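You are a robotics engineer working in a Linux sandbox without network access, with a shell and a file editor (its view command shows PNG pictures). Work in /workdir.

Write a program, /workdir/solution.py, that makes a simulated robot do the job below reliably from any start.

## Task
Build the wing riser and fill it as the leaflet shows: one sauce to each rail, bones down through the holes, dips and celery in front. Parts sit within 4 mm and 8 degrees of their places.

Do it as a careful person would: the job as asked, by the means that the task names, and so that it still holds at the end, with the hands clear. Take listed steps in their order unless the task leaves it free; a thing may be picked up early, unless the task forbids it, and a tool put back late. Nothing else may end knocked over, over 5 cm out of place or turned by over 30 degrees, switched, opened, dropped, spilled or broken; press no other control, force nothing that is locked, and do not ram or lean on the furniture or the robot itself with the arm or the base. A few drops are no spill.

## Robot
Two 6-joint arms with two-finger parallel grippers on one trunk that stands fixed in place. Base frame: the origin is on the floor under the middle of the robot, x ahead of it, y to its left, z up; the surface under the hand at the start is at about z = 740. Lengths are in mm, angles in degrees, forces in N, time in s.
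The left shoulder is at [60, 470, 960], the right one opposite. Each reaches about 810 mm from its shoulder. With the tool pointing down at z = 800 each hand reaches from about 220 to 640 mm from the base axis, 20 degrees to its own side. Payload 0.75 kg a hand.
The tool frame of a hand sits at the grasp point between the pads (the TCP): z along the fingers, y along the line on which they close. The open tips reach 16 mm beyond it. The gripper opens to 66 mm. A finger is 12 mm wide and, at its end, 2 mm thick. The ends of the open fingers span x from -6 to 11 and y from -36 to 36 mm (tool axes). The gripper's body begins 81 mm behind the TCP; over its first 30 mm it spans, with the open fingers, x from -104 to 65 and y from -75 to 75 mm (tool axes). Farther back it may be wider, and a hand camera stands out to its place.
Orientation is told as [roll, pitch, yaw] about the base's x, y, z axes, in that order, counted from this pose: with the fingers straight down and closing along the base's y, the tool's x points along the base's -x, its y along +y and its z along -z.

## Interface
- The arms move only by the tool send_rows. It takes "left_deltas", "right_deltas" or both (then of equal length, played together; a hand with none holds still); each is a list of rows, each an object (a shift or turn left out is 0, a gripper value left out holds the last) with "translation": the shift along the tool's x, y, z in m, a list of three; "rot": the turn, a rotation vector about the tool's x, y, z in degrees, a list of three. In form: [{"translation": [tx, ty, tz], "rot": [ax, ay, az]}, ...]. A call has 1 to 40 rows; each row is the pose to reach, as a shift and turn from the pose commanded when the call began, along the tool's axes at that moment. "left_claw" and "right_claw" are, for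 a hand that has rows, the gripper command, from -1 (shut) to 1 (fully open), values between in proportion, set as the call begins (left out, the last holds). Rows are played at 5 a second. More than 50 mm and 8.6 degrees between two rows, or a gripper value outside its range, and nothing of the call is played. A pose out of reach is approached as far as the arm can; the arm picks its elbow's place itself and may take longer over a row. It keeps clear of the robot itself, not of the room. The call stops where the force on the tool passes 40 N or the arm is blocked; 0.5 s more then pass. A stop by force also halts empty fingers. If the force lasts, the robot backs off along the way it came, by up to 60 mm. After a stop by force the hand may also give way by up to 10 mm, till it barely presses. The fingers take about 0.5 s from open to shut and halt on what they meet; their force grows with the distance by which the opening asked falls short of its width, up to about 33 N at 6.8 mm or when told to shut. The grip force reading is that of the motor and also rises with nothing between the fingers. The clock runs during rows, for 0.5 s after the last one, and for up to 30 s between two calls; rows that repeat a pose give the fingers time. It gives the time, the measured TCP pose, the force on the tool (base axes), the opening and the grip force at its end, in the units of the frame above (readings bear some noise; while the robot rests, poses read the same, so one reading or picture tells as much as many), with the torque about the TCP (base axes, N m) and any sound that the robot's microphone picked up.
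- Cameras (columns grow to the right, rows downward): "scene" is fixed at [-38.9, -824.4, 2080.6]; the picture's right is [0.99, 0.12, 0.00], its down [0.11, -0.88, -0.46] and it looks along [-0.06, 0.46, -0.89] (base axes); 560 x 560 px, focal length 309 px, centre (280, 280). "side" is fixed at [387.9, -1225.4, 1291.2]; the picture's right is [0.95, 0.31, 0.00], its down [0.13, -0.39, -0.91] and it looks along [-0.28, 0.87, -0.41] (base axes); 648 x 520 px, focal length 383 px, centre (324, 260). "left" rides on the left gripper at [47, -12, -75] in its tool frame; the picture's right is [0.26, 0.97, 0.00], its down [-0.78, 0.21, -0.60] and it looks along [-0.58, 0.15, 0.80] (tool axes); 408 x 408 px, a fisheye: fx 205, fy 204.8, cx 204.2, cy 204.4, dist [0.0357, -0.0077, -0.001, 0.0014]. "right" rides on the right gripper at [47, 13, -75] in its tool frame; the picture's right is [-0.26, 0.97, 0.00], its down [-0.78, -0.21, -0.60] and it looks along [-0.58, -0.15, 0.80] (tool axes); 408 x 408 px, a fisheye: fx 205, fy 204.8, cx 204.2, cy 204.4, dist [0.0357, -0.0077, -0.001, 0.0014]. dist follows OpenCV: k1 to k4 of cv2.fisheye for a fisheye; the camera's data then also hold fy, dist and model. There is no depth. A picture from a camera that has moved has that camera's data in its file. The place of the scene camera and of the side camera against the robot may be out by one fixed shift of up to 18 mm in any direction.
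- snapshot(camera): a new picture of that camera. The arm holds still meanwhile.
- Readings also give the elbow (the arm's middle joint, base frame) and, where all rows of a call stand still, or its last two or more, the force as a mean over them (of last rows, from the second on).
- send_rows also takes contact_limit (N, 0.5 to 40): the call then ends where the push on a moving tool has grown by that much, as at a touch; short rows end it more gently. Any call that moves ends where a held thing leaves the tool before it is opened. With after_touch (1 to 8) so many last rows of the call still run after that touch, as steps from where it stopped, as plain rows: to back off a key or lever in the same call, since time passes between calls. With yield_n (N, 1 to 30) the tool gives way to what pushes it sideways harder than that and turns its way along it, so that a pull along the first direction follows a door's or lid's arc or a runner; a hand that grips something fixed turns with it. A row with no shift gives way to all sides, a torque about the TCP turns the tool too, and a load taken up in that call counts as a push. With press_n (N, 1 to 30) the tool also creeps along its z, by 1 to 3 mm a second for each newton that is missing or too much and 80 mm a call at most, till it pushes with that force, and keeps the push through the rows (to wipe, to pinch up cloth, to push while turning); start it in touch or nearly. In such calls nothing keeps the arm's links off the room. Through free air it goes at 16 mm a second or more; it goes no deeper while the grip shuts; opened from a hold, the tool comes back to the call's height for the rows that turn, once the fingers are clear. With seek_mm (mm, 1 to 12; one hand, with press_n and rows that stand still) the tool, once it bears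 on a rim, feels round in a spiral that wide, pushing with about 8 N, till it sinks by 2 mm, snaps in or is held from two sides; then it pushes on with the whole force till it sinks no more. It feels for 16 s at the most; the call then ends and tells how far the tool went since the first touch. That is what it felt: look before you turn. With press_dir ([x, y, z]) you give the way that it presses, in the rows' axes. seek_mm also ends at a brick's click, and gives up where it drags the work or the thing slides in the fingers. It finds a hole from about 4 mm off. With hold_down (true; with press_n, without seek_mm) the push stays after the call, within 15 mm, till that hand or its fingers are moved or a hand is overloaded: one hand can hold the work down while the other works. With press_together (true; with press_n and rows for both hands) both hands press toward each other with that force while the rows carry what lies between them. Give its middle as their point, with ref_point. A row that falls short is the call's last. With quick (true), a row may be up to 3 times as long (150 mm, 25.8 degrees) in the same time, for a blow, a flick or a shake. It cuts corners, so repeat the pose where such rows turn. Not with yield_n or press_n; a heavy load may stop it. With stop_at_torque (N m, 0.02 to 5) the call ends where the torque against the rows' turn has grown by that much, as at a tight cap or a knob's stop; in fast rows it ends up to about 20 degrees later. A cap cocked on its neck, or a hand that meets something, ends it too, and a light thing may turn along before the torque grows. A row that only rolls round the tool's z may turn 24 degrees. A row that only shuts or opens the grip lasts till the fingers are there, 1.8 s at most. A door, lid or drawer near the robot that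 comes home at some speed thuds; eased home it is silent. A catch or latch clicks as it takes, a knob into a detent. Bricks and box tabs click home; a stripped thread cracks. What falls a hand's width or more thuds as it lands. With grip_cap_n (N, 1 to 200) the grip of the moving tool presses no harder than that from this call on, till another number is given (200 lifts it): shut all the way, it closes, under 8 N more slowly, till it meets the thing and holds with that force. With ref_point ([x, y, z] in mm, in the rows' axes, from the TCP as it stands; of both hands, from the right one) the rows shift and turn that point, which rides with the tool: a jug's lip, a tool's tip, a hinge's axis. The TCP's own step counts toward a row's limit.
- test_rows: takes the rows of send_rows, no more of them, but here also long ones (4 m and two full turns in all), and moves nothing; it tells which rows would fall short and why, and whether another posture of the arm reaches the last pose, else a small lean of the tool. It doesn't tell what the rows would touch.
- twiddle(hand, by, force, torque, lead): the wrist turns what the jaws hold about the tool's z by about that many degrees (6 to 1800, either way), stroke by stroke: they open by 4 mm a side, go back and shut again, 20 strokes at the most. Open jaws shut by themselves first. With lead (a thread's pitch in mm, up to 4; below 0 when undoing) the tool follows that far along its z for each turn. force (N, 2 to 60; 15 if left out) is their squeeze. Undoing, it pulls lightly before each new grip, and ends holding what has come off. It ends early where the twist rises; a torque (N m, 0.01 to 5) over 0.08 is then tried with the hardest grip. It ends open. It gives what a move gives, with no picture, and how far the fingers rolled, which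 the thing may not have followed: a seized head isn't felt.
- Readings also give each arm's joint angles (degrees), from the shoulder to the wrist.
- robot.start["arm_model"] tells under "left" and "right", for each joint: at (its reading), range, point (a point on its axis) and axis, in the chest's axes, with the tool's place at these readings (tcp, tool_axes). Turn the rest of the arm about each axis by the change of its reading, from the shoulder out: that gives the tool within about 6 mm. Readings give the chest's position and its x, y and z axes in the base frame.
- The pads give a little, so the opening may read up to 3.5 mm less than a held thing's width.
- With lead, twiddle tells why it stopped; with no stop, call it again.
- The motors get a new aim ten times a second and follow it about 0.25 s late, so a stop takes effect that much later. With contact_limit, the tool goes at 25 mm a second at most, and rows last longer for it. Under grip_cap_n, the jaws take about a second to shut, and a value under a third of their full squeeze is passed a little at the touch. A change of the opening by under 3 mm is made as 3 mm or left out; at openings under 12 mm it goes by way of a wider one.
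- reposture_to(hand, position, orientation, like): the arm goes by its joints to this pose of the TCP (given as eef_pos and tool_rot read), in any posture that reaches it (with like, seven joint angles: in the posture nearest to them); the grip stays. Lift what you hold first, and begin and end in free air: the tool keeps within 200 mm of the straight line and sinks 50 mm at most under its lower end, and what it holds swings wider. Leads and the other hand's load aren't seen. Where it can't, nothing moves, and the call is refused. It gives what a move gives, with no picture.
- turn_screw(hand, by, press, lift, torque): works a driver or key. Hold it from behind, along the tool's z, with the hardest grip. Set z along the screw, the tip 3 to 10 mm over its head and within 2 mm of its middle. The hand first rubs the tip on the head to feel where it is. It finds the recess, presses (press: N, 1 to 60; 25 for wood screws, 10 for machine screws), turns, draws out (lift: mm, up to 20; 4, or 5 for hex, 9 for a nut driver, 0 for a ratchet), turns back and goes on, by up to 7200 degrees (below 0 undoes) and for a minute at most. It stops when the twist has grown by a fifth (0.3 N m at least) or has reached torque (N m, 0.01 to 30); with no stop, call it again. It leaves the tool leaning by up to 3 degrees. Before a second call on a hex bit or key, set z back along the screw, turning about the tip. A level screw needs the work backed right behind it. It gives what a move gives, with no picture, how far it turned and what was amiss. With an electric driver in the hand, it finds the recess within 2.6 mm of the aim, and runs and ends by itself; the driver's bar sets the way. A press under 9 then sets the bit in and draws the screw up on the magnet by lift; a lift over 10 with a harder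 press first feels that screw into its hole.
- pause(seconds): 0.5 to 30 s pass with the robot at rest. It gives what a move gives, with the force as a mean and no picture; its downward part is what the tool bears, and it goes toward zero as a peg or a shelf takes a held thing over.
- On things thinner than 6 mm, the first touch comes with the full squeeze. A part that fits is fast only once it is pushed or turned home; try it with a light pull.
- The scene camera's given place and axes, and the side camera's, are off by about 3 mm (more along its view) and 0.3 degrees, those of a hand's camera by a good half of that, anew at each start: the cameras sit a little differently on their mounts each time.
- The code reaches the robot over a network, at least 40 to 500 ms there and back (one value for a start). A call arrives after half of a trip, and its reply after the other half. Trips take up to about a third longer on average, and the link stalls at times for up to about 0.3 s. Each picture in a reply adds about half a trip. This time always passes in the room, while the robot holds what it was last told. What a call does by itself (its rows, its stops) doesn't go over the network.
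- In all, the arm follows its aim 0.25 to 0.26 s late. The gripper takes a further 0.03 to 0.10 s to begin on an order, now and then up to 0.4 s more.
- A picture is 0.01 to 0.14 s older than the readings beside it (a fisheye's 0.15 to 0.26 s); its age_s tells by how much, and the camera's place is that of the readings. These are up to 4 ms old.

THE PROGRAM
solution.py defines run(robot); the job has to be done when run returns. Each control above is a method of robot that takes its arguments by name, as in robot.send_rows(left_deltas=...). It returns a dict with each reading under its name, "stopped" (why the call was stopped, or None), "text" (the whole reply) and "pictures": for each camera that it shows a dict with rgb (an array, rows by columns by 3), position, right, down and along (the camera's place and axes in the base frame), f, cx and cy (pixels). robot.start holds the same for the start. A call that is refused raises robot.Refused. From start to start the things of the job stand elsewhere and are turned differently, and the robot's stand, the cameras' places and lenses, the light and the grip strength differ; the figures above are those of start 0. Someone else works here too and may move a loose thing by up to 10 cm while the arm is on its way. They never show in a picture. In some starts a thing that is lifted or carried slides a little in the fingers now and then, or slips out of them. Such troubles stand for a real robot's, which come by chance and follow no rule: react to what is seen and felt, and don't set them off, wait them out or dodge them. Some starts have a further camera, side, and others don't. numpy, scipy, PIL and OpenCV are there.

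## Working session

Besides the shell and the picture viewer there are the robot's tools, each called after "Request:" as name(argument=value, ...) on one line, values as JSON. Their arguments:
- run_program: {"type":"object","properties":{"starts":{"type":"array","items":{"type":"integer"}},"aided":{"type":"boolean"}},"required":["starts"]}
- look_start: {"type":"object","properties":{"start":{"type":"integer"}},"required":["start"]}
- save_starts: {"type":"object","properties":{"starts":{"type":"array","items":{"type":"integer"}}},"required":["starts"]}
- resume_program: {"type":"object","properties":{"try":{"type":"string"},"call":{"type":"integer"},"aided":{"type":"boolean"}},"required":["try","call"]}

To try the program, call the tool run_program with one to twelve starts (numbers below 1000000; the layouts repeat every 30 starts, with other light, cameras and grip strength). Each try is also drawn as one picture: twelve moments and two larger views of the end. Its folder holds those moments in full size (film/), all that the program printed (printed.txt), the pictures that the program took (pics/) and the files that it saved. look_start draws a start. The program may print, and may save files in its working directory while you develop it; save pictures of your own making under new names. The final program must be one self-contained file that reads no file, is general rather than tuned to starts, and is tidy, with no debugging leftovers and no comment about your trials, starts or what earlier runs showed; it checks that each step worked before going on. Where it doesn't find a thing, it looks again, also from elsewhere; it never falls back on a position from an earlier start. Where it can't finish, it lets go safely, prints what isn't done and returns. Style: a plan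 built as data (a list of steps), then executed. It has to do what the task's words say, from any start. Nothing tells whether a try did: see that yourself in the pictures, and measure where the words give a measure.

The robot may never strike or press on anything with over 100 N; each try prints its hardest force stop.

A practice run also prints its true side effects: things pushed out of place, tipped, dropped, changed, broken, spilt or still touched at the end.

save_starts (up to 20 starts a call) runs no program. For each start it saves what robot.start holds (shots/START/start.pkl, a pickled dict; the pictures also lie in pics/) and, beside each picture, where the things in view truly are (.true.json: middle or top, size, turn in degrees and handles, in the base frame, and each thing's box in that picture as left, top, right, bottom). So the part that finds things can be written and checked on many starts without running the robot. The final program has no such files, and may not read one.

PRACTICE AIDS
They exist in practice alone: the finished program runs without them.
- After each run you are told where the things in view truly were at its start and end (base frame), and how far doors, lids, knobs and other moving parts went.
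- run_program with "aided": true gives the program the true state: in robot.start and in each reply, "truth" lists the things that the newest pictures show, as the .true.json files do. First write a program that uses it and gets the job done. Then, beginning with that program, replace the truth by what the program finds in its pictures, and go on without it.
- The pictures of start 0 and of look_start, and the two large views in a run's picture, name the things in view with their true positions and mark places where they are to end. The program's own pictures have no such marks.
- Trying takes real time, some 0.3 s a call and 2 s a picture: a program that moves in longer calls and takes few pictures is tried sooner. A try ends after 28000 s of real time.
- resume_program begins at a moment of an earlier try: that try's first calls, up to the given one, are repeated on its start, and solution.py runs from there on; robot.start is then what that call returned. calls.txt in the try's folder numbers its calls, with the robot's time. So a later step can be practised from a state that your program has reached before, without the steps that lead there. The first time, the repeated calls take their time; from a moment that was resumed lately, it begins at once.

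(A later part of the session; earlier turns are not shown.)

```bash
cd /workdir && python3 /tmp/lo.py 034 031 >/dev/null; python3 - <<'E'
import pickle,numpy as np
rows=pickle.load(open('/tmp/rows.pkl','rb'))
for lim in (1.2,1.5,1.8,2.1,2.5):
    ok=[r for r in rows if np.hypot(*r['est'][:2])+r['est'][2]<lim]
    print(lim,len(ok),sorted(r['tilt'] for r in ok)[-16:])
# roll per mm of perch, lean per mm of offset after release
P=[r for r in rows if r['tilt0']<=2]
for lo,hi in ((0,.5),(.5,1),(1,1.5),(1.5,2),(2,2.5),(2.5,5)):
    s=[r['tilt'] for r in P if lo<=np.hypot(*r['est'][:2])<hi]; print(lo,hi,len(s),np.round(np.mean(s),1),sorted(s)[-8:])
for r in rows:
    if np.hypot(*r['est1'][:2])>1.6 and r['tilt']<7: print(r['run'],r['p'],r['true'].round(),r['est'],r['est1'],r['rot1'],r['end'].round(),r['tilt'])
E
```

```text
1.2 141 [4, 4, 4, 5, 5, 5, 5, 6, 6, 6, 6, 7, 8, 9, 10, 12]
1.5 156 [4, 5, 5, 5, 5, 5, 6, 6, 6, 6, 6, 7, 8, 9, 10, 12]
1.8 158 [4, 5, 5, 5, 5, 5, 6, 6, 6, 6, 6, 7, 8, 9, 10, 12]
2.1 162 [5, 5, 5, 5, 5, 6, 6, 6, 6, 6, 7, 8, 9, 10, 11, 12]
2.5 166 [5, 5, 5, 5, 6, 6, 6, 6, 6, 7, 8, 9, 10, 11, 11, 12]
0 0.5 30 1.6 [2, 2, 2, 3, 3, 4, 6, 6]
0.5 1 82 1.8 [4, 4, 4, 4, 5, 5, 9, 10]
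1 1.5 33 1.9 [3, 3, 3, 3, 3, 4, 4, 6]
1.5 2 9 3.4 [1, 2, 2, 2, 3, 4, 5, 12]
2 2.5 9 5.6 [2, 2, 3, 4, 6, 8, 10, 13]
2.5 5 17 9.0 [11, 11, 11, 12, 12, 12, 12, 13]
031_start190 158 [1. 1. 0.] [-0.7  0.5 -0.5] [-1.5  0.6  0.2] [ 0.2  0.2 -0.1] [1. 0. 0.] 2
031_start190 222 [1. 1. 0.] [-0.3  1.   0.1] [-1.6  0.2  0.1] [ 0.5 -1.8 -0.1] [0. 0. 0.] 3
031_start225 292 [4. 4. 2.] [2.5 3.1 1.4] [1.9 2.8 0.4] [ 0.8  0.6 -0.1] [4. 4. 2.] 3
031_start244 226 [ 1. -0.  0.] [ 0.2 -0.9 -0.9] [-2.4  0.1 -0.7] [-3.3  0.8 -0.7] [-1. -0.  0.] 4
034_start285 358 [2. 2. 2.] [2.7 3.  1.5] [ 2.5  2.4 -0.2] [-1.7 -2.3  0. ] [3. 3. 2.] 2
034_start286 224 [ 1. -1.  1.] [ 0.4 -0.6  0.4] [-1.6  0.6 -0.4] [2.1 1.5 0.2] [1. 2. 0.] 4
034_start290 226 [-0.  0.  0.] [-0.1 -0.1  0. ] [-1.6 -0.8 -0.5] [-0.2 -0.1  0.2] [1. 0. 0.] 6
034_start293 190 [0. 0. 0.] [-0.3 -0.  -0.5] [-1.7  0.6 -0. ] [-0.3 -0.6 -0.1] [0. 0. 0.] 2
034_start293 246 [1. 1. 1.] [0.1 1.1 0.2] [-2.  -1.1 -0.1] [ 4.4 -1.8  0.6] [1. 0. 0.] 6
034_start297 154 [0. 0. 0.] [-1.1  0.4 -0.1] [-1.5  0.7 -0.4] [-0.9 -0.4  0. ] [ 0. -1.  0.] 2
```

```bash
cd /workdir; ls src dev; wc -l src/*; cat dev/mk.sh; ls runs 2>/dev/null | tail -5; ls
```

```text
dev:
bm.py
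bm0.py
bmv.py
cm.py
crops.py
cu.py
dbg.py
dv.py
ed.py
ends.py
ev.py
ex1.py
ex10.py
ex2.py
ex3.py
ex4.py
ex5.py
ex6.py
ex7.py
ex8.py
ex9.py
exlib.py
first.py
fitb.py
fitc.py
fs.py
lay.py
load.py
m1.py
m2.py
m3.py
m4.py
m5.py
m6.py
mk.sh
ms.py
nocups.py
only.py
pre.py
rp.py
sheet.py
st1.py
st2.py
t1.py
t10.py
t11.py
t12.py
t13.py
t14.py
t15.py
t16.py
t17.py
t2.py
t3.py
t4.py
t5.py
t6.py
t7.py
t8.py
t9.py
top.py
v0.py
x1.py
x2.py
x3.py
x4.py
x5.py

src:
a_geometry.py
b_shapes.py
c_vision.py
d_world.py
e_kinds.py
f_planner.py
g_rig.py
h_cell.py
i_worker.py
j_finder.py
k_job.py
   157 src/a_geometry.py
   292 src/b_shapes.py
   223 src/c_vision.py
   226 src/d_world.py
    95 src/e_kinds.py
   268 src/f_planner.py
   182 src/g_rig.py
   182 src/h_cell.py
   261 src/i_worker.py
   321 src/j_finder.py
   324 src/k_job.py
  2531 total
#!/bin/bash
# mk.sh [experiment.py ...] : solution.py = src + experiment
cd /workdir; cat src/[a-z]_*.py > solution.py; for f in "$@"; do cat dev/$f >> solution.py; done; python3 -m py_compile solution.py && rm -rf __pycache__
037_start197
037_start226
037_start285
037_start286
037_start287
dev
pics
runs
shots
solution.py
src
start0
```

```bash
cd /workdir; cat src/g_rig.py src/i_worker.py
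```

```text
# ---------------------------------------------------------------- driving the arms

COMMAND_LOW = np.array([-174, -100, 15, -174, 4, -174.0])
COMMAND_HIGH = np.array([174, 69.5, 170, 174, 125, 174.0])
SERVO_SAG = np.array([1.2, 0.5, 0.55, 0.4])
SERVO_FRICTION = np.array([0.22, 0.75, 0.45, 0.2, 0.15, 0.3])
MOST_BIAS = np.array([0.7, 1.4, 1.7, 1.0, 1.0, 1.2])
LEVERS = np.array([12, 12, 8, 3.5, 3.5, 1])
ROWS_A_CALL, UNCAPPED = 23, 200
# An upward force beyond what the joints' friction shows in free air.
TOUCH = 6.5


class Trouble(Exception):
    """A step has not worked out."""


def read_tool(reply, hand):
    turn = Rotation.from_euler("xyz", reply[hand + "_tool_rot"], degrees=True).as_matrix()
    return pose(reply[hand + "_eef_pos"], turn @ FINGERS_DOWN)


def read_camera(data):
    u, _, v = np.linalg.svd(np.c_[data["right"], data["down"], data["along"]])
    return pose(data["position"], u @ v)


def subdivide(hand, start, goals, pace):
    """Joint angles from the start through the goals, so that the tool goes `pace` mm a row at most."""
    rows = [start]
    for goal in goals:
        for count in itertools.count(1):
            line = np.linspace(rows[-1], goal, count + 1)
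            tools = [forward(hand, q)[0] for q in line]
            steps = np.array([twist_of(inverse(a) @ b) for a, b in zip(tools, tools[1:])])
            if (np.linalg.norm(steps[:, :3], axis=1).max() < 7.5 and np.linalg.norm(steps[:, 3:], axis=1).max() < pace
                    and np.abs(line[1] - line[0]).max() < 9):
                break
        rows += list(line[1:])
    return rows[1:]


class Rig:
    """Sends joint paths to the robot, making up for sag and friction, and feeds its readings to the filter."""

    def __init__(self, robot):
        self.robot, self.reply = robot, robot.start
        pictures = robot.start["pictures"]
        self.world = World({hand: inverse(read_tool(self.reply, hand)) @ read_camera(pictures[hand]) for hand in SIDE},
                           {hand: solve(hand, read_tool(self.reply, hand)) for hand in SIDE})
        self.greys = {hand: grey_point(pictures[hand]["rgb"]) for hand in SIDE}
        self.command, self.way = {}, {hand: np.zeros(6) for hand in SIDE}
        self.bias = {hand: np.zeros((2, 6)) for hand in SIDE}
        for hand in SIDE:
            self.anchor(hand)

    def note(self, reply):
        self.reply = reply
        for hand in SIDE:
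            q = solve(hand, read_tool(reply, hand))
            if np.isnan(q).any() or np.abs(q - np.delete(reply[hand + "_joint angles"], 2)).max() > 3:
                q = np.delete(reply[hand + "_joint angles"], 2)
            if np.abs(q - self.world.joints[hand]).max() > 0:
                self.world.moved(hand, q)
            self.world.widths[hand] = reply[hand + "_gripper_width"]

    def lag(self, hand, q, way):
        """How far the joints come to rest from their command after turning this way."""
        learnt = ((1 - way) * self.bias[hand][0] + (1 + way) * self.bias[hand][1]) / 2
        return World.bending(hand, q) @ SERVO_SAG - way * SERVO_FRICTION + learnt

    def anchor(self, hand):
        """Give the arm a command that is known, and that leaves it where it is."""
        q = self.world.joints[hand]
        self.way[hand] = np.zeros(6)
        self.command[hand] = np.clip(q - self.lag(hand, q, self.way[hand]), COMMAND_LOW, COMMAND_HIGH)
        tool = forward(hand, self.command[hand])[0]
        turn = Rotation.from_matrix(tool[:3, :3] @ FINGERS_DOWN).as_euler("xyz", degrees=True)
        try:
            self.note(self.robot.reposture_to(hand=hand, position=tool[:3, 3].tolist(), orientation=turn.tolist(),
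                                              like=np.insert(self.command[hand], 2, 0).tolist()))
        except self.robot.Refused:
            pass

    def deltas(self, hand, commands):
        back, turn, rows = inverse(forward(hand, self.command[hand])[0]), np.zeros(3), []
        for q in commands:
            twist = twist_of(back @ forward(hand, q)[0])
            turn = min(twist[:3], twist[:3] - 360 * unit(twist[:3]), key=lambda other: np.linalg.norm(other - turn))
            rows.append({"translation": (twist[3:] / 1000).tolist(), "rot": turn.tolist()})
        return {hand + "_deltas": rows}

    def can_follow(self, hand, goals):
        rows = subdivide(hand, self.command[hand], np.clip(goals, COMMAND_LOW, COMMAND_HIGH), 42)
        return "short" not in self.robot.test_rows(**self.deltas(hand, rows[::-(len(rows) // 40 + 1)][::-1]))["text"]

    def send(self, hand, commands, **options):
        for first in range(0, len(commands), ROWS_A_CALL):
            rows = commands[first:first + ROWS_A_CALL]
            try:
                self.note(self.robot.send_rows(**self.deltas(hand, rows), **options))
            except self.robot.Refused as refusal:
                raise Trouble(f"the {hand} arm refuses: {refusal}")
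            self.command[hand] = rows[-1]
            stopped = self.reply["stopped"]
            if stopped or "short" in self.reply["text"]:
                self.anchor(hand)
                if stopped or np.abs(self.world.joints[hand] - rows[-1]) @ LEVERS > 50:
                    raise Trouble(f"the {hand} arm was stopped: {stopped or 'it fell short'}")

    def follow(self, hand, goals, pace=40.0, free=True):
        """Go through these joint readings; moves through free air also teach the lag."""
        start = last = self.world.joints[hand]
        way, lag, commands = self.way[hand], start - self.command[hand], []
        for goal in goals:
            turning = np.abs(goal - last) * LEVERS > 0.25
            new_way = np.where(turning, np.sign(goal - last), way)
            usual = self.lag(hand, goal, new_way)
            onward = (new_way == way) & (np.abs(goal - last) < 1)
            lag = np.where(turning, np.where(onward, (lag + usual) / 2, usual), lag)
            if np.abs(new_way - way).max() > 0 and np.abs(goal - last) @ LEVERS > 25:
                commands.append(last + (goal - last) * 0.02 - self.lag(hand, last, new_way))
            commands.append(goal - lag)
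            way, last = new_way, goal
        self.play(hand, commands, pace)
        self.way[hand] = way
        self.learn(hand, 0.25 * free * (np.abs(last - start) > 0.15))

    def play(self, hand, commands, pace):
        rows = subdivide(hand, self.command[hand], np.clip(commands, COMMAND_LOW, COMMAND_HIGH), pace)
        self.send(hand, rows + rows[-1:])

    def learn(self, hand, gain):
        """Take in how far the joints have missed in free air, as far as that shows at the tool."""
        q, way = self.world.joints[hand], self.way[hand]
        tool, axes, points = forward(hand, q)
        slope = np.c_[4 * axes, np.cross(axes, tool[:3, 3] - points) * RAD]
        miss = np.linalg.solve(slope @ slope.T + np.eye(6) / 2, slope @ slope.T @ (q - self.command[hand] - self.lag(hand, q, way)))
        self.bias[hand][(way > 0).astype(int), np.arange(6)] += gain * np.clip(miss, -1, 1) * (not self.touches(hand))
        self.bias[hand] = np.clip(self.bias[hand], -MOST_BIAS, MOST_BIAS)

    def touches(self, hand):
        return self.reply[hand + "_ft_force"][2] > TOUCH

    def run_in(self, hand, goal, onward):
        """Go back and come to these joint readings, with each joint turning the way that it will go on from there."""
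        way = self.way[hand] = np.where(np.abs(onward) * LEVERS > 1, np.sign(onward), np.where(self.way[hand] < 0, -1, 1))
        back = goal - onward - 0.25 * way
        self.play(hand, [back - self.lag(hand, back, -way)] * 2 + [q - self.lag(hand, q, way) for q in (back, goal)], 8)
        self.learn(hand, 0.7)

    def creep(self, hand, goal):
        """A short move; a joint with no way to go is held in the middle of its friction, where it doesn't drift."""
        q = self.world.joints[hand]
        way = np.sign(goal - q) * (np.abs(goal - q) * LEVERS > 0.7)
        lag = self.lag(hand, goal, way)
        lag += 0.6 * (way * self.way[hand] > 0) * (q - self.command[hand] - lag)
        self.way[hand] = way
        self.play(hand, [goal - lag], 4)

    def feel_down(self, hand):
        """Let a part that bears on the rim of its place feel its way in."""
        down = -forward(hand, self.command[hand])[0][2, :3]
        self.note(self.robot.send_rows(**self.deltas(hand, [self.command[hand]] * 2), press_n=6, press_dir=down.tolist(), seek_mm=6))
        self.anchor(hand)

    def set_fingers(self, hand, opening, squeeze=UNCAPPED):
        claw = float(np.clip(2 * opening / OPEN - 1, -1, 1))
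        self.send(hand, [self.command[hand]] * 2, **{hand + "_claw": claw}, grip_cap_n=squeeze)
        for _ in range(4):
            before = self.world.widths[hand]
            if abs(before - opening) < 1.5 and squeeze == UNCAPPED:
                break
            self.send(hand, [self.command[hand]] * 2)
            if abs(self.world.widths[hand] - before) < 0.4:
                break

    def picture(self, hand):
        data = self.robot.snapshot(camera=hand)["pictures"][hand]
        return Picture(data, self.greys[hand], self.world.mount(hand), self.world.widths[hand])


# ---------------------------------------------------------------- taking and putting down

# How far a part may move unseen: in the fingers (about and along the tool's axes), then the board when it is pushed.
GRIPPED = (0.7, 2.5, 0.7, 1.5, 0.4, 1.5)
CARRIED = (0.2, 1.0, 0.2, 0.5, 0.1, 0.5)
SLID = (2, 8, 2, 5, 0.5, 5)
SLID_FLAT = (0.3, 8, 0.3, 5, 0.2, 5)
NUDGED = (0.02, 0.02, 0.25, 0.8, 0.8, 0.02)

# Where a part is to go: a function that gives its pose, and the things that carry it there.
Place = namedtuple("Place", "seat carriers")
Seating = namedtuple("Seating", "score edges local")


class Doubtful(Trouble):
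    """A trouble after which a part has to be looked for anew."""

    def __init__(self, message, thing):
        super().__init__(message)
        self.thing = thing


class Lost(Doubtful):
    def __init__(self, thing):
        super().__init__(f"the {thing} is not where it was", thing)


def in_tool_axes(local, sigmas):
    change = adjoint(inverse(local))
    return change @ spread_of(*sigmas) @ change.T


def miss(thing, where, seat):
    """How far a part is from its seat: sideways, upward, and in degrees."""
    off = apply(where, thing.shape.heart) - apply(seat, thing.shape.heart)
    if KINDS[thing.kind].turns > 2:
        return np.hypot(*off[:2]), off[2], angle(where[:3, 2], seat[:3, 2])
    turns = [np.linalg.norm(rotvec((inverse(seat @ turn) @ where)[:3, :3])) for turn in symmetries(thing.kind)]
    return np.hypot(*off[:2]), off[2], min(turns)


class Worker(Cell):
    """Takes parts, passes them from hand to hand and puts them down, looking as it goes."""

    def close_on(self, hand, thing, grip, squeeze):
        """Shut the fingers on a thing that lies somewhere or that the other hand holds."""
        def tool(by):
            return backed(self.world.where(thing) @ grip.pose, by)

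        self.set_fingers(hand, grip.opening)
        self.travel(hand, tool(BACK_OFF))
        if not self.look(hand, thing):
            raise Lost(thing)
        self.settle(hand, tool(BACK_OFF), 3.5, up_and_down=5)
        self.glide(hand, tool(20))
        self.look(hand, thing)
        self.settle(hand, tool(20), (grip.opening - grip.width) / 3.5, up_and_down=4)
        self.glide(hand, tool(0))
        for _ in range(3):
            self.look(hand, thing)
            self.settle(hand, tool(0), 1.6, tries=3, up_and_down=1.8)
            if np.linalg.norm((self.world.tool(hand) - tool(0))[:3, 3]) < 3.5:
                break
        self.set_fingers(hand, 0, squeeze)
        if not is_held(grip, self.world.widths[hand]):
            thing.misses.append(grip.pose)
            self.world.loosen(thing, shaken_by(thing, 2))
            self.let_go(hand, grip)
            raise Trouble(f"the fingers miss the {thing}")

    def take(self, hand, thing, grip):
        world = self.world
        self.close_on(hand, thing, grip, KINDS[thing.kind].squeeze)
        if thing.origin is None:
            thing.origin = world.where(thing)
        local = inverse(world.tool(hand)) @ world.where(thing)
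        pads = local @ grip.pose
        local = shifted(turned(local, np.cross(pads[:3, 1], Y) / RAD, pads[:3, 3]), -Y * pads[1, 3])
        world.put(thing, hand, local, in_tool_axes(local, GRIPPED))
        thing.grip = grip

    def pinch(self, hand, tool, grip):
        """Shut the fingers on a tray's rim, with the tool at this pose."""
        self.set_fingers(hand, grip.opening)
        self.travel(hand, backed(tool))
        self.settle(hand, backed(tool, 20), 2.5, up_and_down=3)
        self.settle(hand, tool, 3, up_and_down=1.5)
        self.set_fingers(hand, 0, 20)
        if not is_held(grip, self.world.widths[hand]):
            self.let_go(hand, grip)
            raise Trouble("the fingers miss the tray's rim")

    def let_go(self, hand, grip):
        self.set_fingers(hand, grip.opening)
        self.withdraw(hand, backed(self.world.tool(hand)))

    def check_hold(self, hand, *beside, watcher=None, carried=True):
        """See how the part sits in the fingers, where it may have slid or swung, most likely if carried; gives what was seen."""
        world, thing = self.world, self.world.held(hand)
        if not world.grasps(hand):
            raise Lost(thing)
        pictures = {eye: self.picture(eye) for eye in (hand, watcher) if eye}

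        def rate(local, sigmas, handicap, eyes=tuple(pictures)):
            """How well the pictures agree on the part if it sits about so in the fingers."""
            with world.trial():
                thing.local = local
                world.loosen(thing, in_tool_axes(local, sigmas))
                for eye in eyes:
                    world.observe(eye, pictures[eye], thing, edges=0.3)
                fits = [world.compare(eye, picture, thing)[0] for eye, picture in pictures.items()]
                score = sum(merit(fit, handicap) for fit in fits)
                worst = min((fit.edges for fit in fits if fit.seen > 20), default=max(fit.edges for fit in fits))
                return Seating(score, worst, thing.local)

        before, slid = thing.local, SLID_FLAT if thing.kind == "side" and thing.grip.width < 12 else SLID
        handicap = 0.07 if carried and thing.kind not in ("cup", "celery") else 0.17
        with world.trial():
            for (eye, picture), other in itertools.product(pictures.items(), beside):
                world.observe(eye, picture, other)
            options = [rate(before, CARRIED, 0)]
            options += [rate(before, slid, handicap, eyes) for eyes in itertools.permutations(pictures)]
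            if thing.kind == "pan" and max(options, key=lambda option: option.score).edges < (0.85 if carried else 0.65):
                options += [rate(shifted(turned(before, Y * swing, 8 * Z), (x, 0, z)), np.divide(slid, 2), handicap, tuple(pictures)[::-1])
                            for swing, x, z in itertools.product((-10, 0, 10), (-7, 0, 7), (-7, 0, 7))]
            if max(option.edges for option in options) < 0.6:
                swung = [rate(turned(before, Y * swing, 8 * Z), slid, 0.2) for swing in range(-112, 113, 16)]
                options += [option for option in swung if option.edges > 0.65]
        best = max(options, key=lambda option: option.score)
        if best is not options[0]:
            thing.local = best.local
        world.loosen(thing, in_tool_axes(thing.local, CARRIED if best is options[0] else np.divide(slid, 3)))
        return self.witness(pictures, thing, *beside)

    def pick_up(self, hand, thing, grip):
        lift = lift_of(thing)
        self.rest(OTHER[hand])
        self.take(hand, thing, grip)
        self.withdraw(hand, shifted(self.world.tool(hand), Z * lift))
        self.check_hold(hand)

    def hand_over(self, giver, thing, grip, meeting_pose):
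        given = thing.grip
        self.travel(giver, meeting_pose @ inverse(thing.local))
        self.check_hold(giver)
        self.take(OTHER[giver], thing, grip)
        self.let_go(giver, given)
        self.check_hold(OTHER[giver], watcher=giver)
        self.rest(giver)

    def insert(self, hand, thing, place, turn, watcher):
        """Line the held part up over its seat and lower it, stage by stage; tells whether it is seen to be in."""
        world, kind = self.world, KINDS[thing.kind]

        def readings(height):
            return self.readings_for(hand, shifted(place.seat() @ turn, Z * height) @ inverse(thing.local))

        def stray(carried=False):
            """How far the part's feet are off sideways, how high the highest is, how far it leans, and what is seen."""
            seen = self.check_hold(hand, *place.carriers, watcher=watcher, carried=carried)
            where, seat = world.where(thing), place.seat() @ turn
            off = apply(where, kind.feet) - apply(seat, kind.feet)
            return np.hypot(off[:, 0], off[:, 1]).max(), off[:, 2].max(), angle(where[:3, 2], seat[:3, 2]), seen

        sideways, height, tilt, seen = stray(carried=True)
        if place.carriers and not set(place.carriers) & set(seen):
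            raise Lost(place.carriers[0])
        for k in range(8):
            if tilt > 18:
                raise Trouble(f"the {thing} has swung in the fingers")
            self.run_in(hand, readings(kind.entry + 3 * (k == 0)), readings(kind.entry) - readings(kind.entry + 10))
            if self.touches(hand):
                raise Trouble(f"the {thing} touches something over its place")
            sideways, height, tilt, seen = stray()
            level = -2.5 < height - kind.drop < 3.5 if kind.drop else height < kind.entry + 6
            if thing in seen and sideways < kind.play * (1 + k / 12) and level and tilt < 2:
                break
        if thing not in seen or sideways > 3.5:
            raise Trouble(f"the {thing} can't be lined up")
        if kind.drop:
            return level and sideways < 2.2

        def shake(hard):
            world.moved(hand, world.joints[hand], shaken=hard)
            world.loosen(self.board, spread_of(*NUDGED))
            for other in world.things:
                if other.step:
                    world.loosen(other, shaken_by(other, 0.25 if kind.entry > 12 else 0.1))

        above = world.tool(hand)
        for aim in [*np.arange(kind.entry - 10, 3, -11), -1.5 if thing.kind == "lollipop" else -2.5]:
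            self.creep(hand, readings(aim))
            shake(aim < 0)
            sideways, height, tilt, _ = stray()
            depth = max(kind.entry - 15 - aim, 0)
            highest = max(aim + (3.3 + depth / 6 if thing.kind in FOOD else 5.5), min(kind.entry / 3, 6))
            if sideways > 3.5 + depth / 10 or height > highest or tilt > 5 + depth / 7:
                break
        else:
            if thing.kind != "pan":
                return True
        if thing.kind == "pan" and sideways < 6 and tilt < 5:
            # A pan that has caught on a rib slides off it when it is drawn to the middle.
            for _ in range(3):
                if sideways < 1.6 and height < 2.6:
                    break
                self.follow(hand, [readings(-1)], pace=4, free=False)
                shake(True)
                sideways, height, tilt, _ = stray()
            if sideways < 2.8 and height < 3.3:
                return True
        elif thing.kind not in FOOD and place.carriers and sideways < 5 and tilt < 5:
            self.feel_down(hand)
            for _ in range(2):
                shake(True)
                sideways, height, tilt, _ = stray()
            if sideways < 3.5 and height < 3:
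                return True
        self.withdraw(hand, shifted(above, Z * 10))
        return False

    def centre_meat(self, hand, thing, place, turn, watcher):
        """Meat that is let go on the rim of its hole rolls in askew, so it is drawn to the middle first."""
        for k in range(8):
            sideways, height, _ = miss(thing, self.world.where(thing), place.seat())
            if sideways < 0.9 + k / 10 and height < 1.2:
                return
            self.creep(hand, self.readings_for(hand, shifted(place.seat() @ turn, -Z) @ inverse(thing.local)))
            self.check_hold(hand, *place.carriers, watcher=watcher, carried=False)

    def roomy_opening(self, hand, grip):
        """A wider opening than the grip's own, as far as that doesn't bring the fingers close to something else."""
        scene, tool = self.scene(hand), self.world.tool(hand)
        rooms = {extra: scene.clearance(apply(tool, hand_points(grip.opening + extra)), 6) for extra in (0, 3, 6)}
        return grip.opening + max(extra for extra, room in rooms.items() if room > rooms[0] - 0.5)

    def put_down(self, hand, thing, place, turn):
        """Bring the held part over its seat, with the other hand's camera looking on, and let go once it is in."""
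        world, kind, seat = self.world, KINDS[thing.kind], place.seat()
        self.travel(hand, shifted(seat @ turn, Z * (kind.entry + 14)) @ inverse(thing.local))
        own, low = unit(seat[:3, 3] - world.camera(hand)[:3, 3]), 3 * (kind.turns > 2)
        sights = (apply(seat, kind.feet)[:, None] + AROUND + Z * (kind.entry - 2)).reshape(-1, 3)
        watching = self.go_and_see(OTHER[hand], sights, 190, lambda ways: -3 * (ways @ own) ** 2 - low * ways[:, 2] ** 2)
        watcher = OTHER[hand] if watching else None
        if not any(self.insert(hand, thing, place, turn, watcher) for _ in range(4)):
            raise Trouble(f"the {thing} doesn't go into its place")
        opening = thing.grip.opening
        if thing.kind == "lollipop" and place.carriers:
            self.centre_meat(hand, thing, place, turn, watcher)
            opening = self.roomy_opening(hand, thing.grip)
        self.set_fingers(hand, opening)
        settled = place.seat() @ min(symmetries(thing.kind), key=lambda other: np.abs(other - turn)[:3, :3].sum())
        carrier = self.board if place.carriers else None
        world.put(thing, carrier, inverse(world.where(carrier)) @ settled, shaken_by(thing, 1.3))
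        self.withdraw(hand, backed(world.tool(hand)))
        seen = self.witness({eye: self.picture(eye) for eye in (hand, watcher) if eye}, thing, *place.carriers)
        self.rest(OTHER[hand])
        if thing not in seen:
            raise Lost(thing)
```

```bash
cd /workdir; cat src/h_cell.py src/e_kinds.py
```

```text
# ---------------------------------------------------------------- moving and looking

SHOVED = (1, 1, 4, 6, 6, 1)
END_FOR_END = pose(turn=Z * 180)


def merit(fit, handicap=0.0):
    return fit.seen * (fit.edges - 0.3 - handicap) * fit.inside / (1 + (fit.misfit > MISFIT))


def denies(fit):
    return fit.seen > 25 and fit.edges < 0.4 and fit.inside < 0.5


class Cell(Rig):
    """Moves the hands clear of everything, and looks at things."""

    def __init__(self, robot):
        super().__init__(robot)
        self.back, self.floor, self.fixtures = 660.0, TABLE, []

    def scene(self, hand):
        bodies = self.world.bodies(hand, [self.world.held(hand)]) + self.fixtures + [(PLATFORM_SHAPE, pose())]
        return Scene(bodies, self.back, self.floor)

    def scene_about(self, thing):
        """All but the hands and this part.

        While the part lies as it was found, the trays keep their place against it, and where it seems sunk in its
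        support, that gives way.  For a part that no grip has suited, only its support counts, not the trays' rims.
        """
        where = self.world.where(thing)
        drift = np.zeros(3) if thing.found is None else (where - thing.found)[:3, 3]
        trays = [(shape, shifted(at, drift * (np.linalg.norm(drift) < 9))) for shape, at in self.fixtures]
        lowest = apply(where, thing.shape.cloud)[:, 2].min()
        under = [at[2, 3] + TRAY - TABLE for shape, at in trays
                 if shape.radius > 100 and np.all(np.abs(apply(inverse(at), where[:3, 3])[:2]) < shape.high[:2])]
        sunk = max(max(under, default=TABLE) - lowest, 0)
        bodies = [(other.shape, self.world.where(other)) for other in self.world.things if other is not thing]
        if thing.hemmed_in:
            return Scene(bodies, self.back, max(under, default=TABLE) - sunk - 1)
        return Scene(bodies + [(shape, shifted(at, -Z * sunk)) for shape, at in trays], self.back, TABLE - sunk)

    def readings_for(self, hand, tool):
        q = self.world.readings_for(hand, tool)
        if np.isnan(q).any():
            raise Trouble(f"the {hand} hand can't reach {np.round(tool[:3, 3])}")
        return q

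    def try_travel(self, hand, goal, tries=12):
        """Go to a tool pose or to joint readings, if there is a clear route that the robot can take."""
        goal = self.readings_for(hand, goal) if goal.ndim == 2 else goal
        for route in itertools.islice(clear_routes(self.world, hand, goal, self.scene(hand)), tries):
            if self.can_follow(hand, route):
                self.follow(hand, route, pace=28 if self.world.held(hand) else 42)
                return True
        return False

    def travel(self, hand, goal):
        """Go there; an empty hand that is in the way makes room."""
        other = OTHER[hand]
        if not (self.try_travel(hand, goal)
                or not self.world.held(other) and self.try_travel(other, REST) and self.try_travel(hand, goal)):
            raise Trouble(f"no clear way for the {hand} hand")

    def rest(self, hand):
        if np.abs(self.world.joints[hand] - REST).max() > 6:
            self.travel(hand, REST)

    def come_clear(self, hand):
        """Leave whatever the hand is near: upward with its load, or else backward with wider fingers."""
        world, tool, load = self.world, self.world.tool(hand), self.world.held(hand)
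        points = apply(world.where(load), load.shape.cloud) if load else apply(tool, hand_points(world.widths[hand]))
        if self.scene(hand).clearance(points, 15) < 15:
            if not load:
                self.set_fingers(hand, min(world.widths[hand] + 10, OPEN))
            self.withdraw(hand, shifted(tool, Z * (KINDS[load.kind].entry + 10)) if load else backed(tool))

    def withdraw(self, hand, tool):
        """Go straight to a pose away from the work; where the arm can't, go as far straight up, or raise it by its shoulder."""
        world, now = self.world, self.world.tool(hand)
        distance = np.linalg.norm((tool - now)[:3, 3])
        for goal in (tool, shifted(now, Z * distance)):
            q = world.readings_for(hand, goal)
            if np.isfinite(q).all() and self.can_follow(hand, [q - self.lag(hand, q, np.sign(q - world.joints[hand]))]):
                return self.glide(hand, goal, free=False)
        self.follow(hand, [world.joints[hand] - [0, distance / 10, 0, 0, 0, 0]], pace=12, free=False)

    def glide(self, hand, *tools, pace=16.0, free=True):
        """Go in straight lines through these tool poses."""
        line = [self.world.tool(hand)]
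        for tool in tools:
            start, count = line[-1], int(np.linalg.norm(tool[:3, 3] - line[-1][:3, 3]) / 16) + 1
            line += [blend(start, tool, (k + 1) / count) for k in range(count)]
        self.follow(hand, [self.readings_for(hand, tool) for tool in line[1:]], pace, free)

    def settle(self, hand, tool, within, tries=4, up_and_down=2.0):
        """Correct the hand till it is near enough to the pose."""
        for _ in range(tries):
            now = self.world.tool(hand)
            off = now[:3, 3] - tool[:3, 3]
            if np.hypot(*off[:2]) < within and abs(off[2]) < up_and_down and np.abs(twist_of(inverse(tool) @ now)[:3]).max() < 0.4 + within / 2:
                return
            self.glide(hand, tool, pace=24)

    def look(self, hand, *wanted, picture=None):
        """Match what is near the camera to a picture; gives those of the wanted things that fit."""
        world, picture = self.world, picture or self.picture(hand)
        back = inverse(world.camera(hand))
        ranges = {thing: apply(back @ world.where(thing), thing.shape.middle) for thing in world.things}
        near = [thing for thing, at in ranges.items() if thing not in wanted and at[2] > 0 and not (thing.step and thing.kind == "pan")
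                and np.linalg.norm(at) < 200 + 1.5 * thing.shape.radius]
        near.sort(key=lambda thing: np.linalg.norm(ranges[thing]) / thing.shape.radius)
        seen = []
        for thing in near[:1] + list(wanted) + near[1:6]:
            if thing.kind == "side" and thing.parent is None:
                self.check_ends(hand, picture, thing)
            fit, good = world.observe(hand, picture, thing)
            if good or (thing in wanted or fit.misfit > MISFIT) and self.catch_up(hand, picture, thing):
                seen.append(thing)
        return [thing for thing in wanted if thing in seen]

    def check_ends(self, hand, picture, side):
        """From afar a side looks much alike either way round; turn its pose if this picture clearly suits that better."""
        world = self.world
        same = world.compare(hand, picture, side, shaken_by(side, 3))[0]
        with world.trial():
            side.local = where = side.local @ END_FOR_END
            other = world.compare(hand, picture, side, shaken_by(side, 3))[0]
        if other.edges > 0.8 and merit(other) > 1.3 * merit(same) + 10:
            world.put(side, None, where @ small_pose(other.twist), shaken_by(side, 2))
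            raise Trouble("a side stands the other way round")

    def witness(self, pictures, thing, *beside):
        """Look with several cameras; the thing counts as seen only if none shows something else in its place."""
        seen = [other for eye, picture in pictures.items() for other in self.look(eye, *beside, thing, picture=picture)]
        if seen.count(thing) < len(pictures) and any(denies(self.world.compare(*view, thing)[0]) for view in pictures.items()):
            return [other for other in seen if other is not thing]
        return seen

    def catch_up(self, hand, picture, thing):
        """Follow a thing that has been shoved a little, by itself or with the board; tells whether that fits the picture."""
        world = self.world
        if thing.parent in SIDE:
            return False
        if thing.step:
            world.loosen(thing, shaken_by(thing, 0.6))
            if world.observe(hand, picture, thing)[1]:
                return True
        fit = world.compare(hand, picture, thing, level_spread(world.where(thing), SHOVED))[0]
        if fit.seen < (70 if thing.kind == "board" else 25) or fit.edges < 0.7 or fit.inside < 0.7 or fit.misfit > MISFIT:
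            return False
        moved = thing.parent if thing.step and thing.kind in ("side", "rail") and fit.seen > 70 else thing
        world.loosen(moved, level_spread(world.where(moved), SHOVED))
        return world.observe(hand, picture, thing)[1]

    def viewpoints(self, hand, points, distance, liking):
        """Tool poses from which the hand's camera sees the points, the best first; `liking` rates lines of sight."""
        world, target, to_tool = self.world, np.mean(points, 0), inverse(self.world.mount(hand))
        aim = inverse(frame(apply(to_tool, [12, 0, 120]), Y)) @ to_tool
        ways = np.array([-(heading(azimuth) * np.sin(slope * RAD) + Z * np.cos(slope * RAD))
                         for azimuth in range(0, 360, 20) for slope in (12, 28, 42, 55, 66)])
        eyes = np.array([frame(way, np.cross(Z, way), target - far * distance * way) for way in ways for far in (1, 1.3)])
        bodies = world.bodies(hand)
        shaded = np.array([hidden(points, eye[:3, 3], bodies).mean() for eye in eyes])
        poses = eyes[:, None] @ np.array([pose(turn=Z * roll) @ aim for roll in range(0, 360, 30)])
        costs = strain(world, hand, poses) + np.nan_to_num(np.abs(solve(hand, poses) - world.joints[hand]).max(-1)) / 150
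        costs += (4 * shaded - liking(eyes[:, :3, 2]) + np.arange(len(eyes)) % 2 * 0.7)[:, None]
        scene, outline = self.scene(hand), hand_points(world.widths[hand])
        for eye, roll in zip(*np.unravel_index(np.argsort(costs.ravel())[:400], costs.shape)):
            if np.isfinite(costs[eye, roll]) and scene.clearance(apply(poses[eye, roll], outline), 40) >= 40:
                costs[eye] = np.inf
                yield poses[eye, roll]

    def go_and_see(self, hand, points, distance, liking):
        """Bring the hand's camera to where it sees the points; tells whether there is such a place."""
        if self.world.widths[hand] < OPEN - 8:
            self.set_fingers(hand, OPEN)
        tools = itertools.islice(self.viewpoints(hand, np.atleast_2d(points), distance, liking), 12)
        return any(self.try_travel(hand, tool, tries=2) for tool in tools)


# ---------------------------------------------------------------- how each kind of part is handled

Grip = namedtuple("Grip", "pose width opening cost")


def grips(point, closing, width, gap, leans, cost=0.0, touch=(0, 0, 6), lean_cost=0.3):
    """Grips that close along one line and lean about it; `touch` is where the point lies in the tool's frame."""
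    down = unit(np.cross(closing, np.cross(closing, Z)))
    for lean, flip in itertools.product(leans, (1, -1)):
        tool = frame(rot(closing * lean) @ down, flip * closing, point) @ pose(-np.array(touch))
        yield Grip(tool, width, min(width + 2 * gap, OPEN), cost + lean_cost * (lean / 60) ** 2)


def pan_grips():
    for touch, extra in ((13.5 * Z, 0), (15.5 * Z, 0.8)):
        for along in (-30, -15, 0, 15, 30):
            yield from grips((-62.5, along, 8), X, 3, 8, range(-60, 61, 10), cost=extra + (along / 40) ** 2, touch=touch)
        yield from grips((0, -82.5, 8), Y, 3, 8, range(-60, 61, 10), cost=extra + 1, touch=touch)


def side_grips():
    """By its faces, or across its top step if it lies flat."""
    spots = [(x, STEP_TOPS[int((x + 69) // STEP_RUN)] - 20) for x in (-54, -36, -10, 10, 36, 54)]
    for x, z in spots + [(-50, 25), (50, 30), (50, 55)]:
        yield from grips((x, 0, z), Y, 9, 8, range(-180, 180, 12), cost=((x - 8) / 90) ** 2, lean_cost=0.05)
    for leans in (range(50, 131, 10), range(-130, -49, 10)):
        yield from grips((STEP_RUN, 0, 92), X, STEP_RUN, 5, leans, cost=4, touch=(3.5, 0, 13.5), lean_cost=0)


def rail_grips():
    """By its edges, more lightly if it lies on a flat top, or aslant from a lower edge to an upper one, which reaches farther."""
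    for y in range(-75, 76, 15):
        yield from grips((0, y, 5), X, 36, 5, range(-72, 73, 6), cost=(y / 80) ** 2, touch=8 * Z)
    for y in range(-60, 61, 30):
        yield from grips((0, y, 5), X, 36, 5, range(-40, 41, 10), cost=1.5 + (y / 80) ** 2, touch=(3.5, 0, 13.5))
    for y, (slant, extra) in itertools.product(range(-45, 46, 15), ((15, 1), (21, 2.5))):
        yield from grips((0, y, 5), rot(Y * slant) @ X, 37.3, 4.5, range(-48, 49, 6), cost=extra + (y / 80) ** 2, touch=(3.5, 0, 12))


def lollipop_grips():
    """By the meat, or aslant across it, which reaches farther; on the thin bone the first touch would be too hard."""
    yield from grips((0, 0, 0), Y, 2 * MEAT_RADIUS, 6, range(30, 131, 6), lean_cost=0)
    for slant, extra in ((-24, 3), (-12, 1.2), (12, 1.2), (24, 3)):
        yield from grips((0, 0, 0), rot(X * slant) @ Y, 2 * MEAT_RADIUS, 6, range(112, 141, 7), cost=extra, lean_cost=0, touch=8 * Z)


def cup_grips():
    yield from grips((0, 0, 24), Y, 48.8, 6, range(0, 71, 7), touch=4 * Z, lean_cost=1.5)


def celery_grips():
    """By its sides, more lightly if it lies in a pocket."""
    for x in (-25, -18, -9, 0, 9, 18, 25):
        yield from grips((x, 0, 7), Y, 18, 5, range(-96, 97, 4), cost=(x / 35) ** 2, touch=12 * Z)
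    for x in (-18, 0, 18):
        yield from grips((x, 0, 8), Y, 18, 5, range(-40, 41, 10), cost=3 + (x / 35) ** 2, touch=(3.5, 0, 15))


# turns: how many turns about z leave it the same; squeeze: grip force; lift: how far it rises to come free;
# feet: its points that enter its place first; entry: how far over its place it is lined up; play: how closely;
# drop: how far over its place it is let go, where the fingers would catch; tilts: turns from which it settles there by itself.
Kind = namedtuple("Kind", "shape grips turns squeeze lift feet entry play drop tilts", defaults=[0, ()])
KINDS = {
    "pan": Kind(pan_shape, list(pan_grips()), 2, 40, 30, [(x, y, 0) for x, y in rectangle(60, 80)], 10, 1.1),
    "side": Kind(side_shape, list(side_grips()), 1, 40, 25, [(x, 0, 0) for x in (-66, -25, 25, 66)], GROOVE_DEPTH + 4, 0.7),
    "rail": Kind(rail_shape, list(rail_grips()), 2, 40, 25, [(0, y, 0) for y in (-98, -50, 50, 98)], PEG_HEIGHT + 4, 1.2,
                 tilts=[Y * a for a in (-6, -3, 3, 6)]),
    "lollipop": Kind(lollipop_shape, list(lollipop_grips()), 36, 4.5, 35, [(0, 0, -BONE_END)], BONE_END - MEAT_SEAT + 5, 1.3),
    "cup": Kind(cup_shape, list(cup_grips()), 36, 10, 25, [(x, y, 0) for x, y in rectangle(15, 15)], POCKET_DEPTH + 5, 1.1),
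    "celery": Kind(celery_shape, list(celery_grips()), 2, 6, 25, [(x, 0, 0) for x in (-30, 30)], POCKET_DEPTH + 4, 1.2,
                   drop=POCKET_DEPTH + 4, tilts=[X * a for a in (-18, -12, -6, 6, 12, 18)]),
}
FOOD = ("lollipop", "cup", "celery")


def symmetries(kind):
    count = KINDS[kind].turns
    return np.array([pose(turn=Z * 360 * k / count) for k in range(count)])


def is_held(grip, opening):
    """Whether the fingers stand as far apart as they do with the part between them."""
    return max(grip.width - 6.5, 0.7) < opening < grip.width + 4.5


def lift_of(thing):
    """How far a part has to rise to come free: of the tray, or of the board if it has been put there."""
    kind = KINDS[thing.kind]
    return kind.lift if thing.origin is None else max(kind.lift, kind.entry + 5)


def held_grip(thing):
    return thing.grip._replace(pose=inverse(thing.local), cost=0)
```

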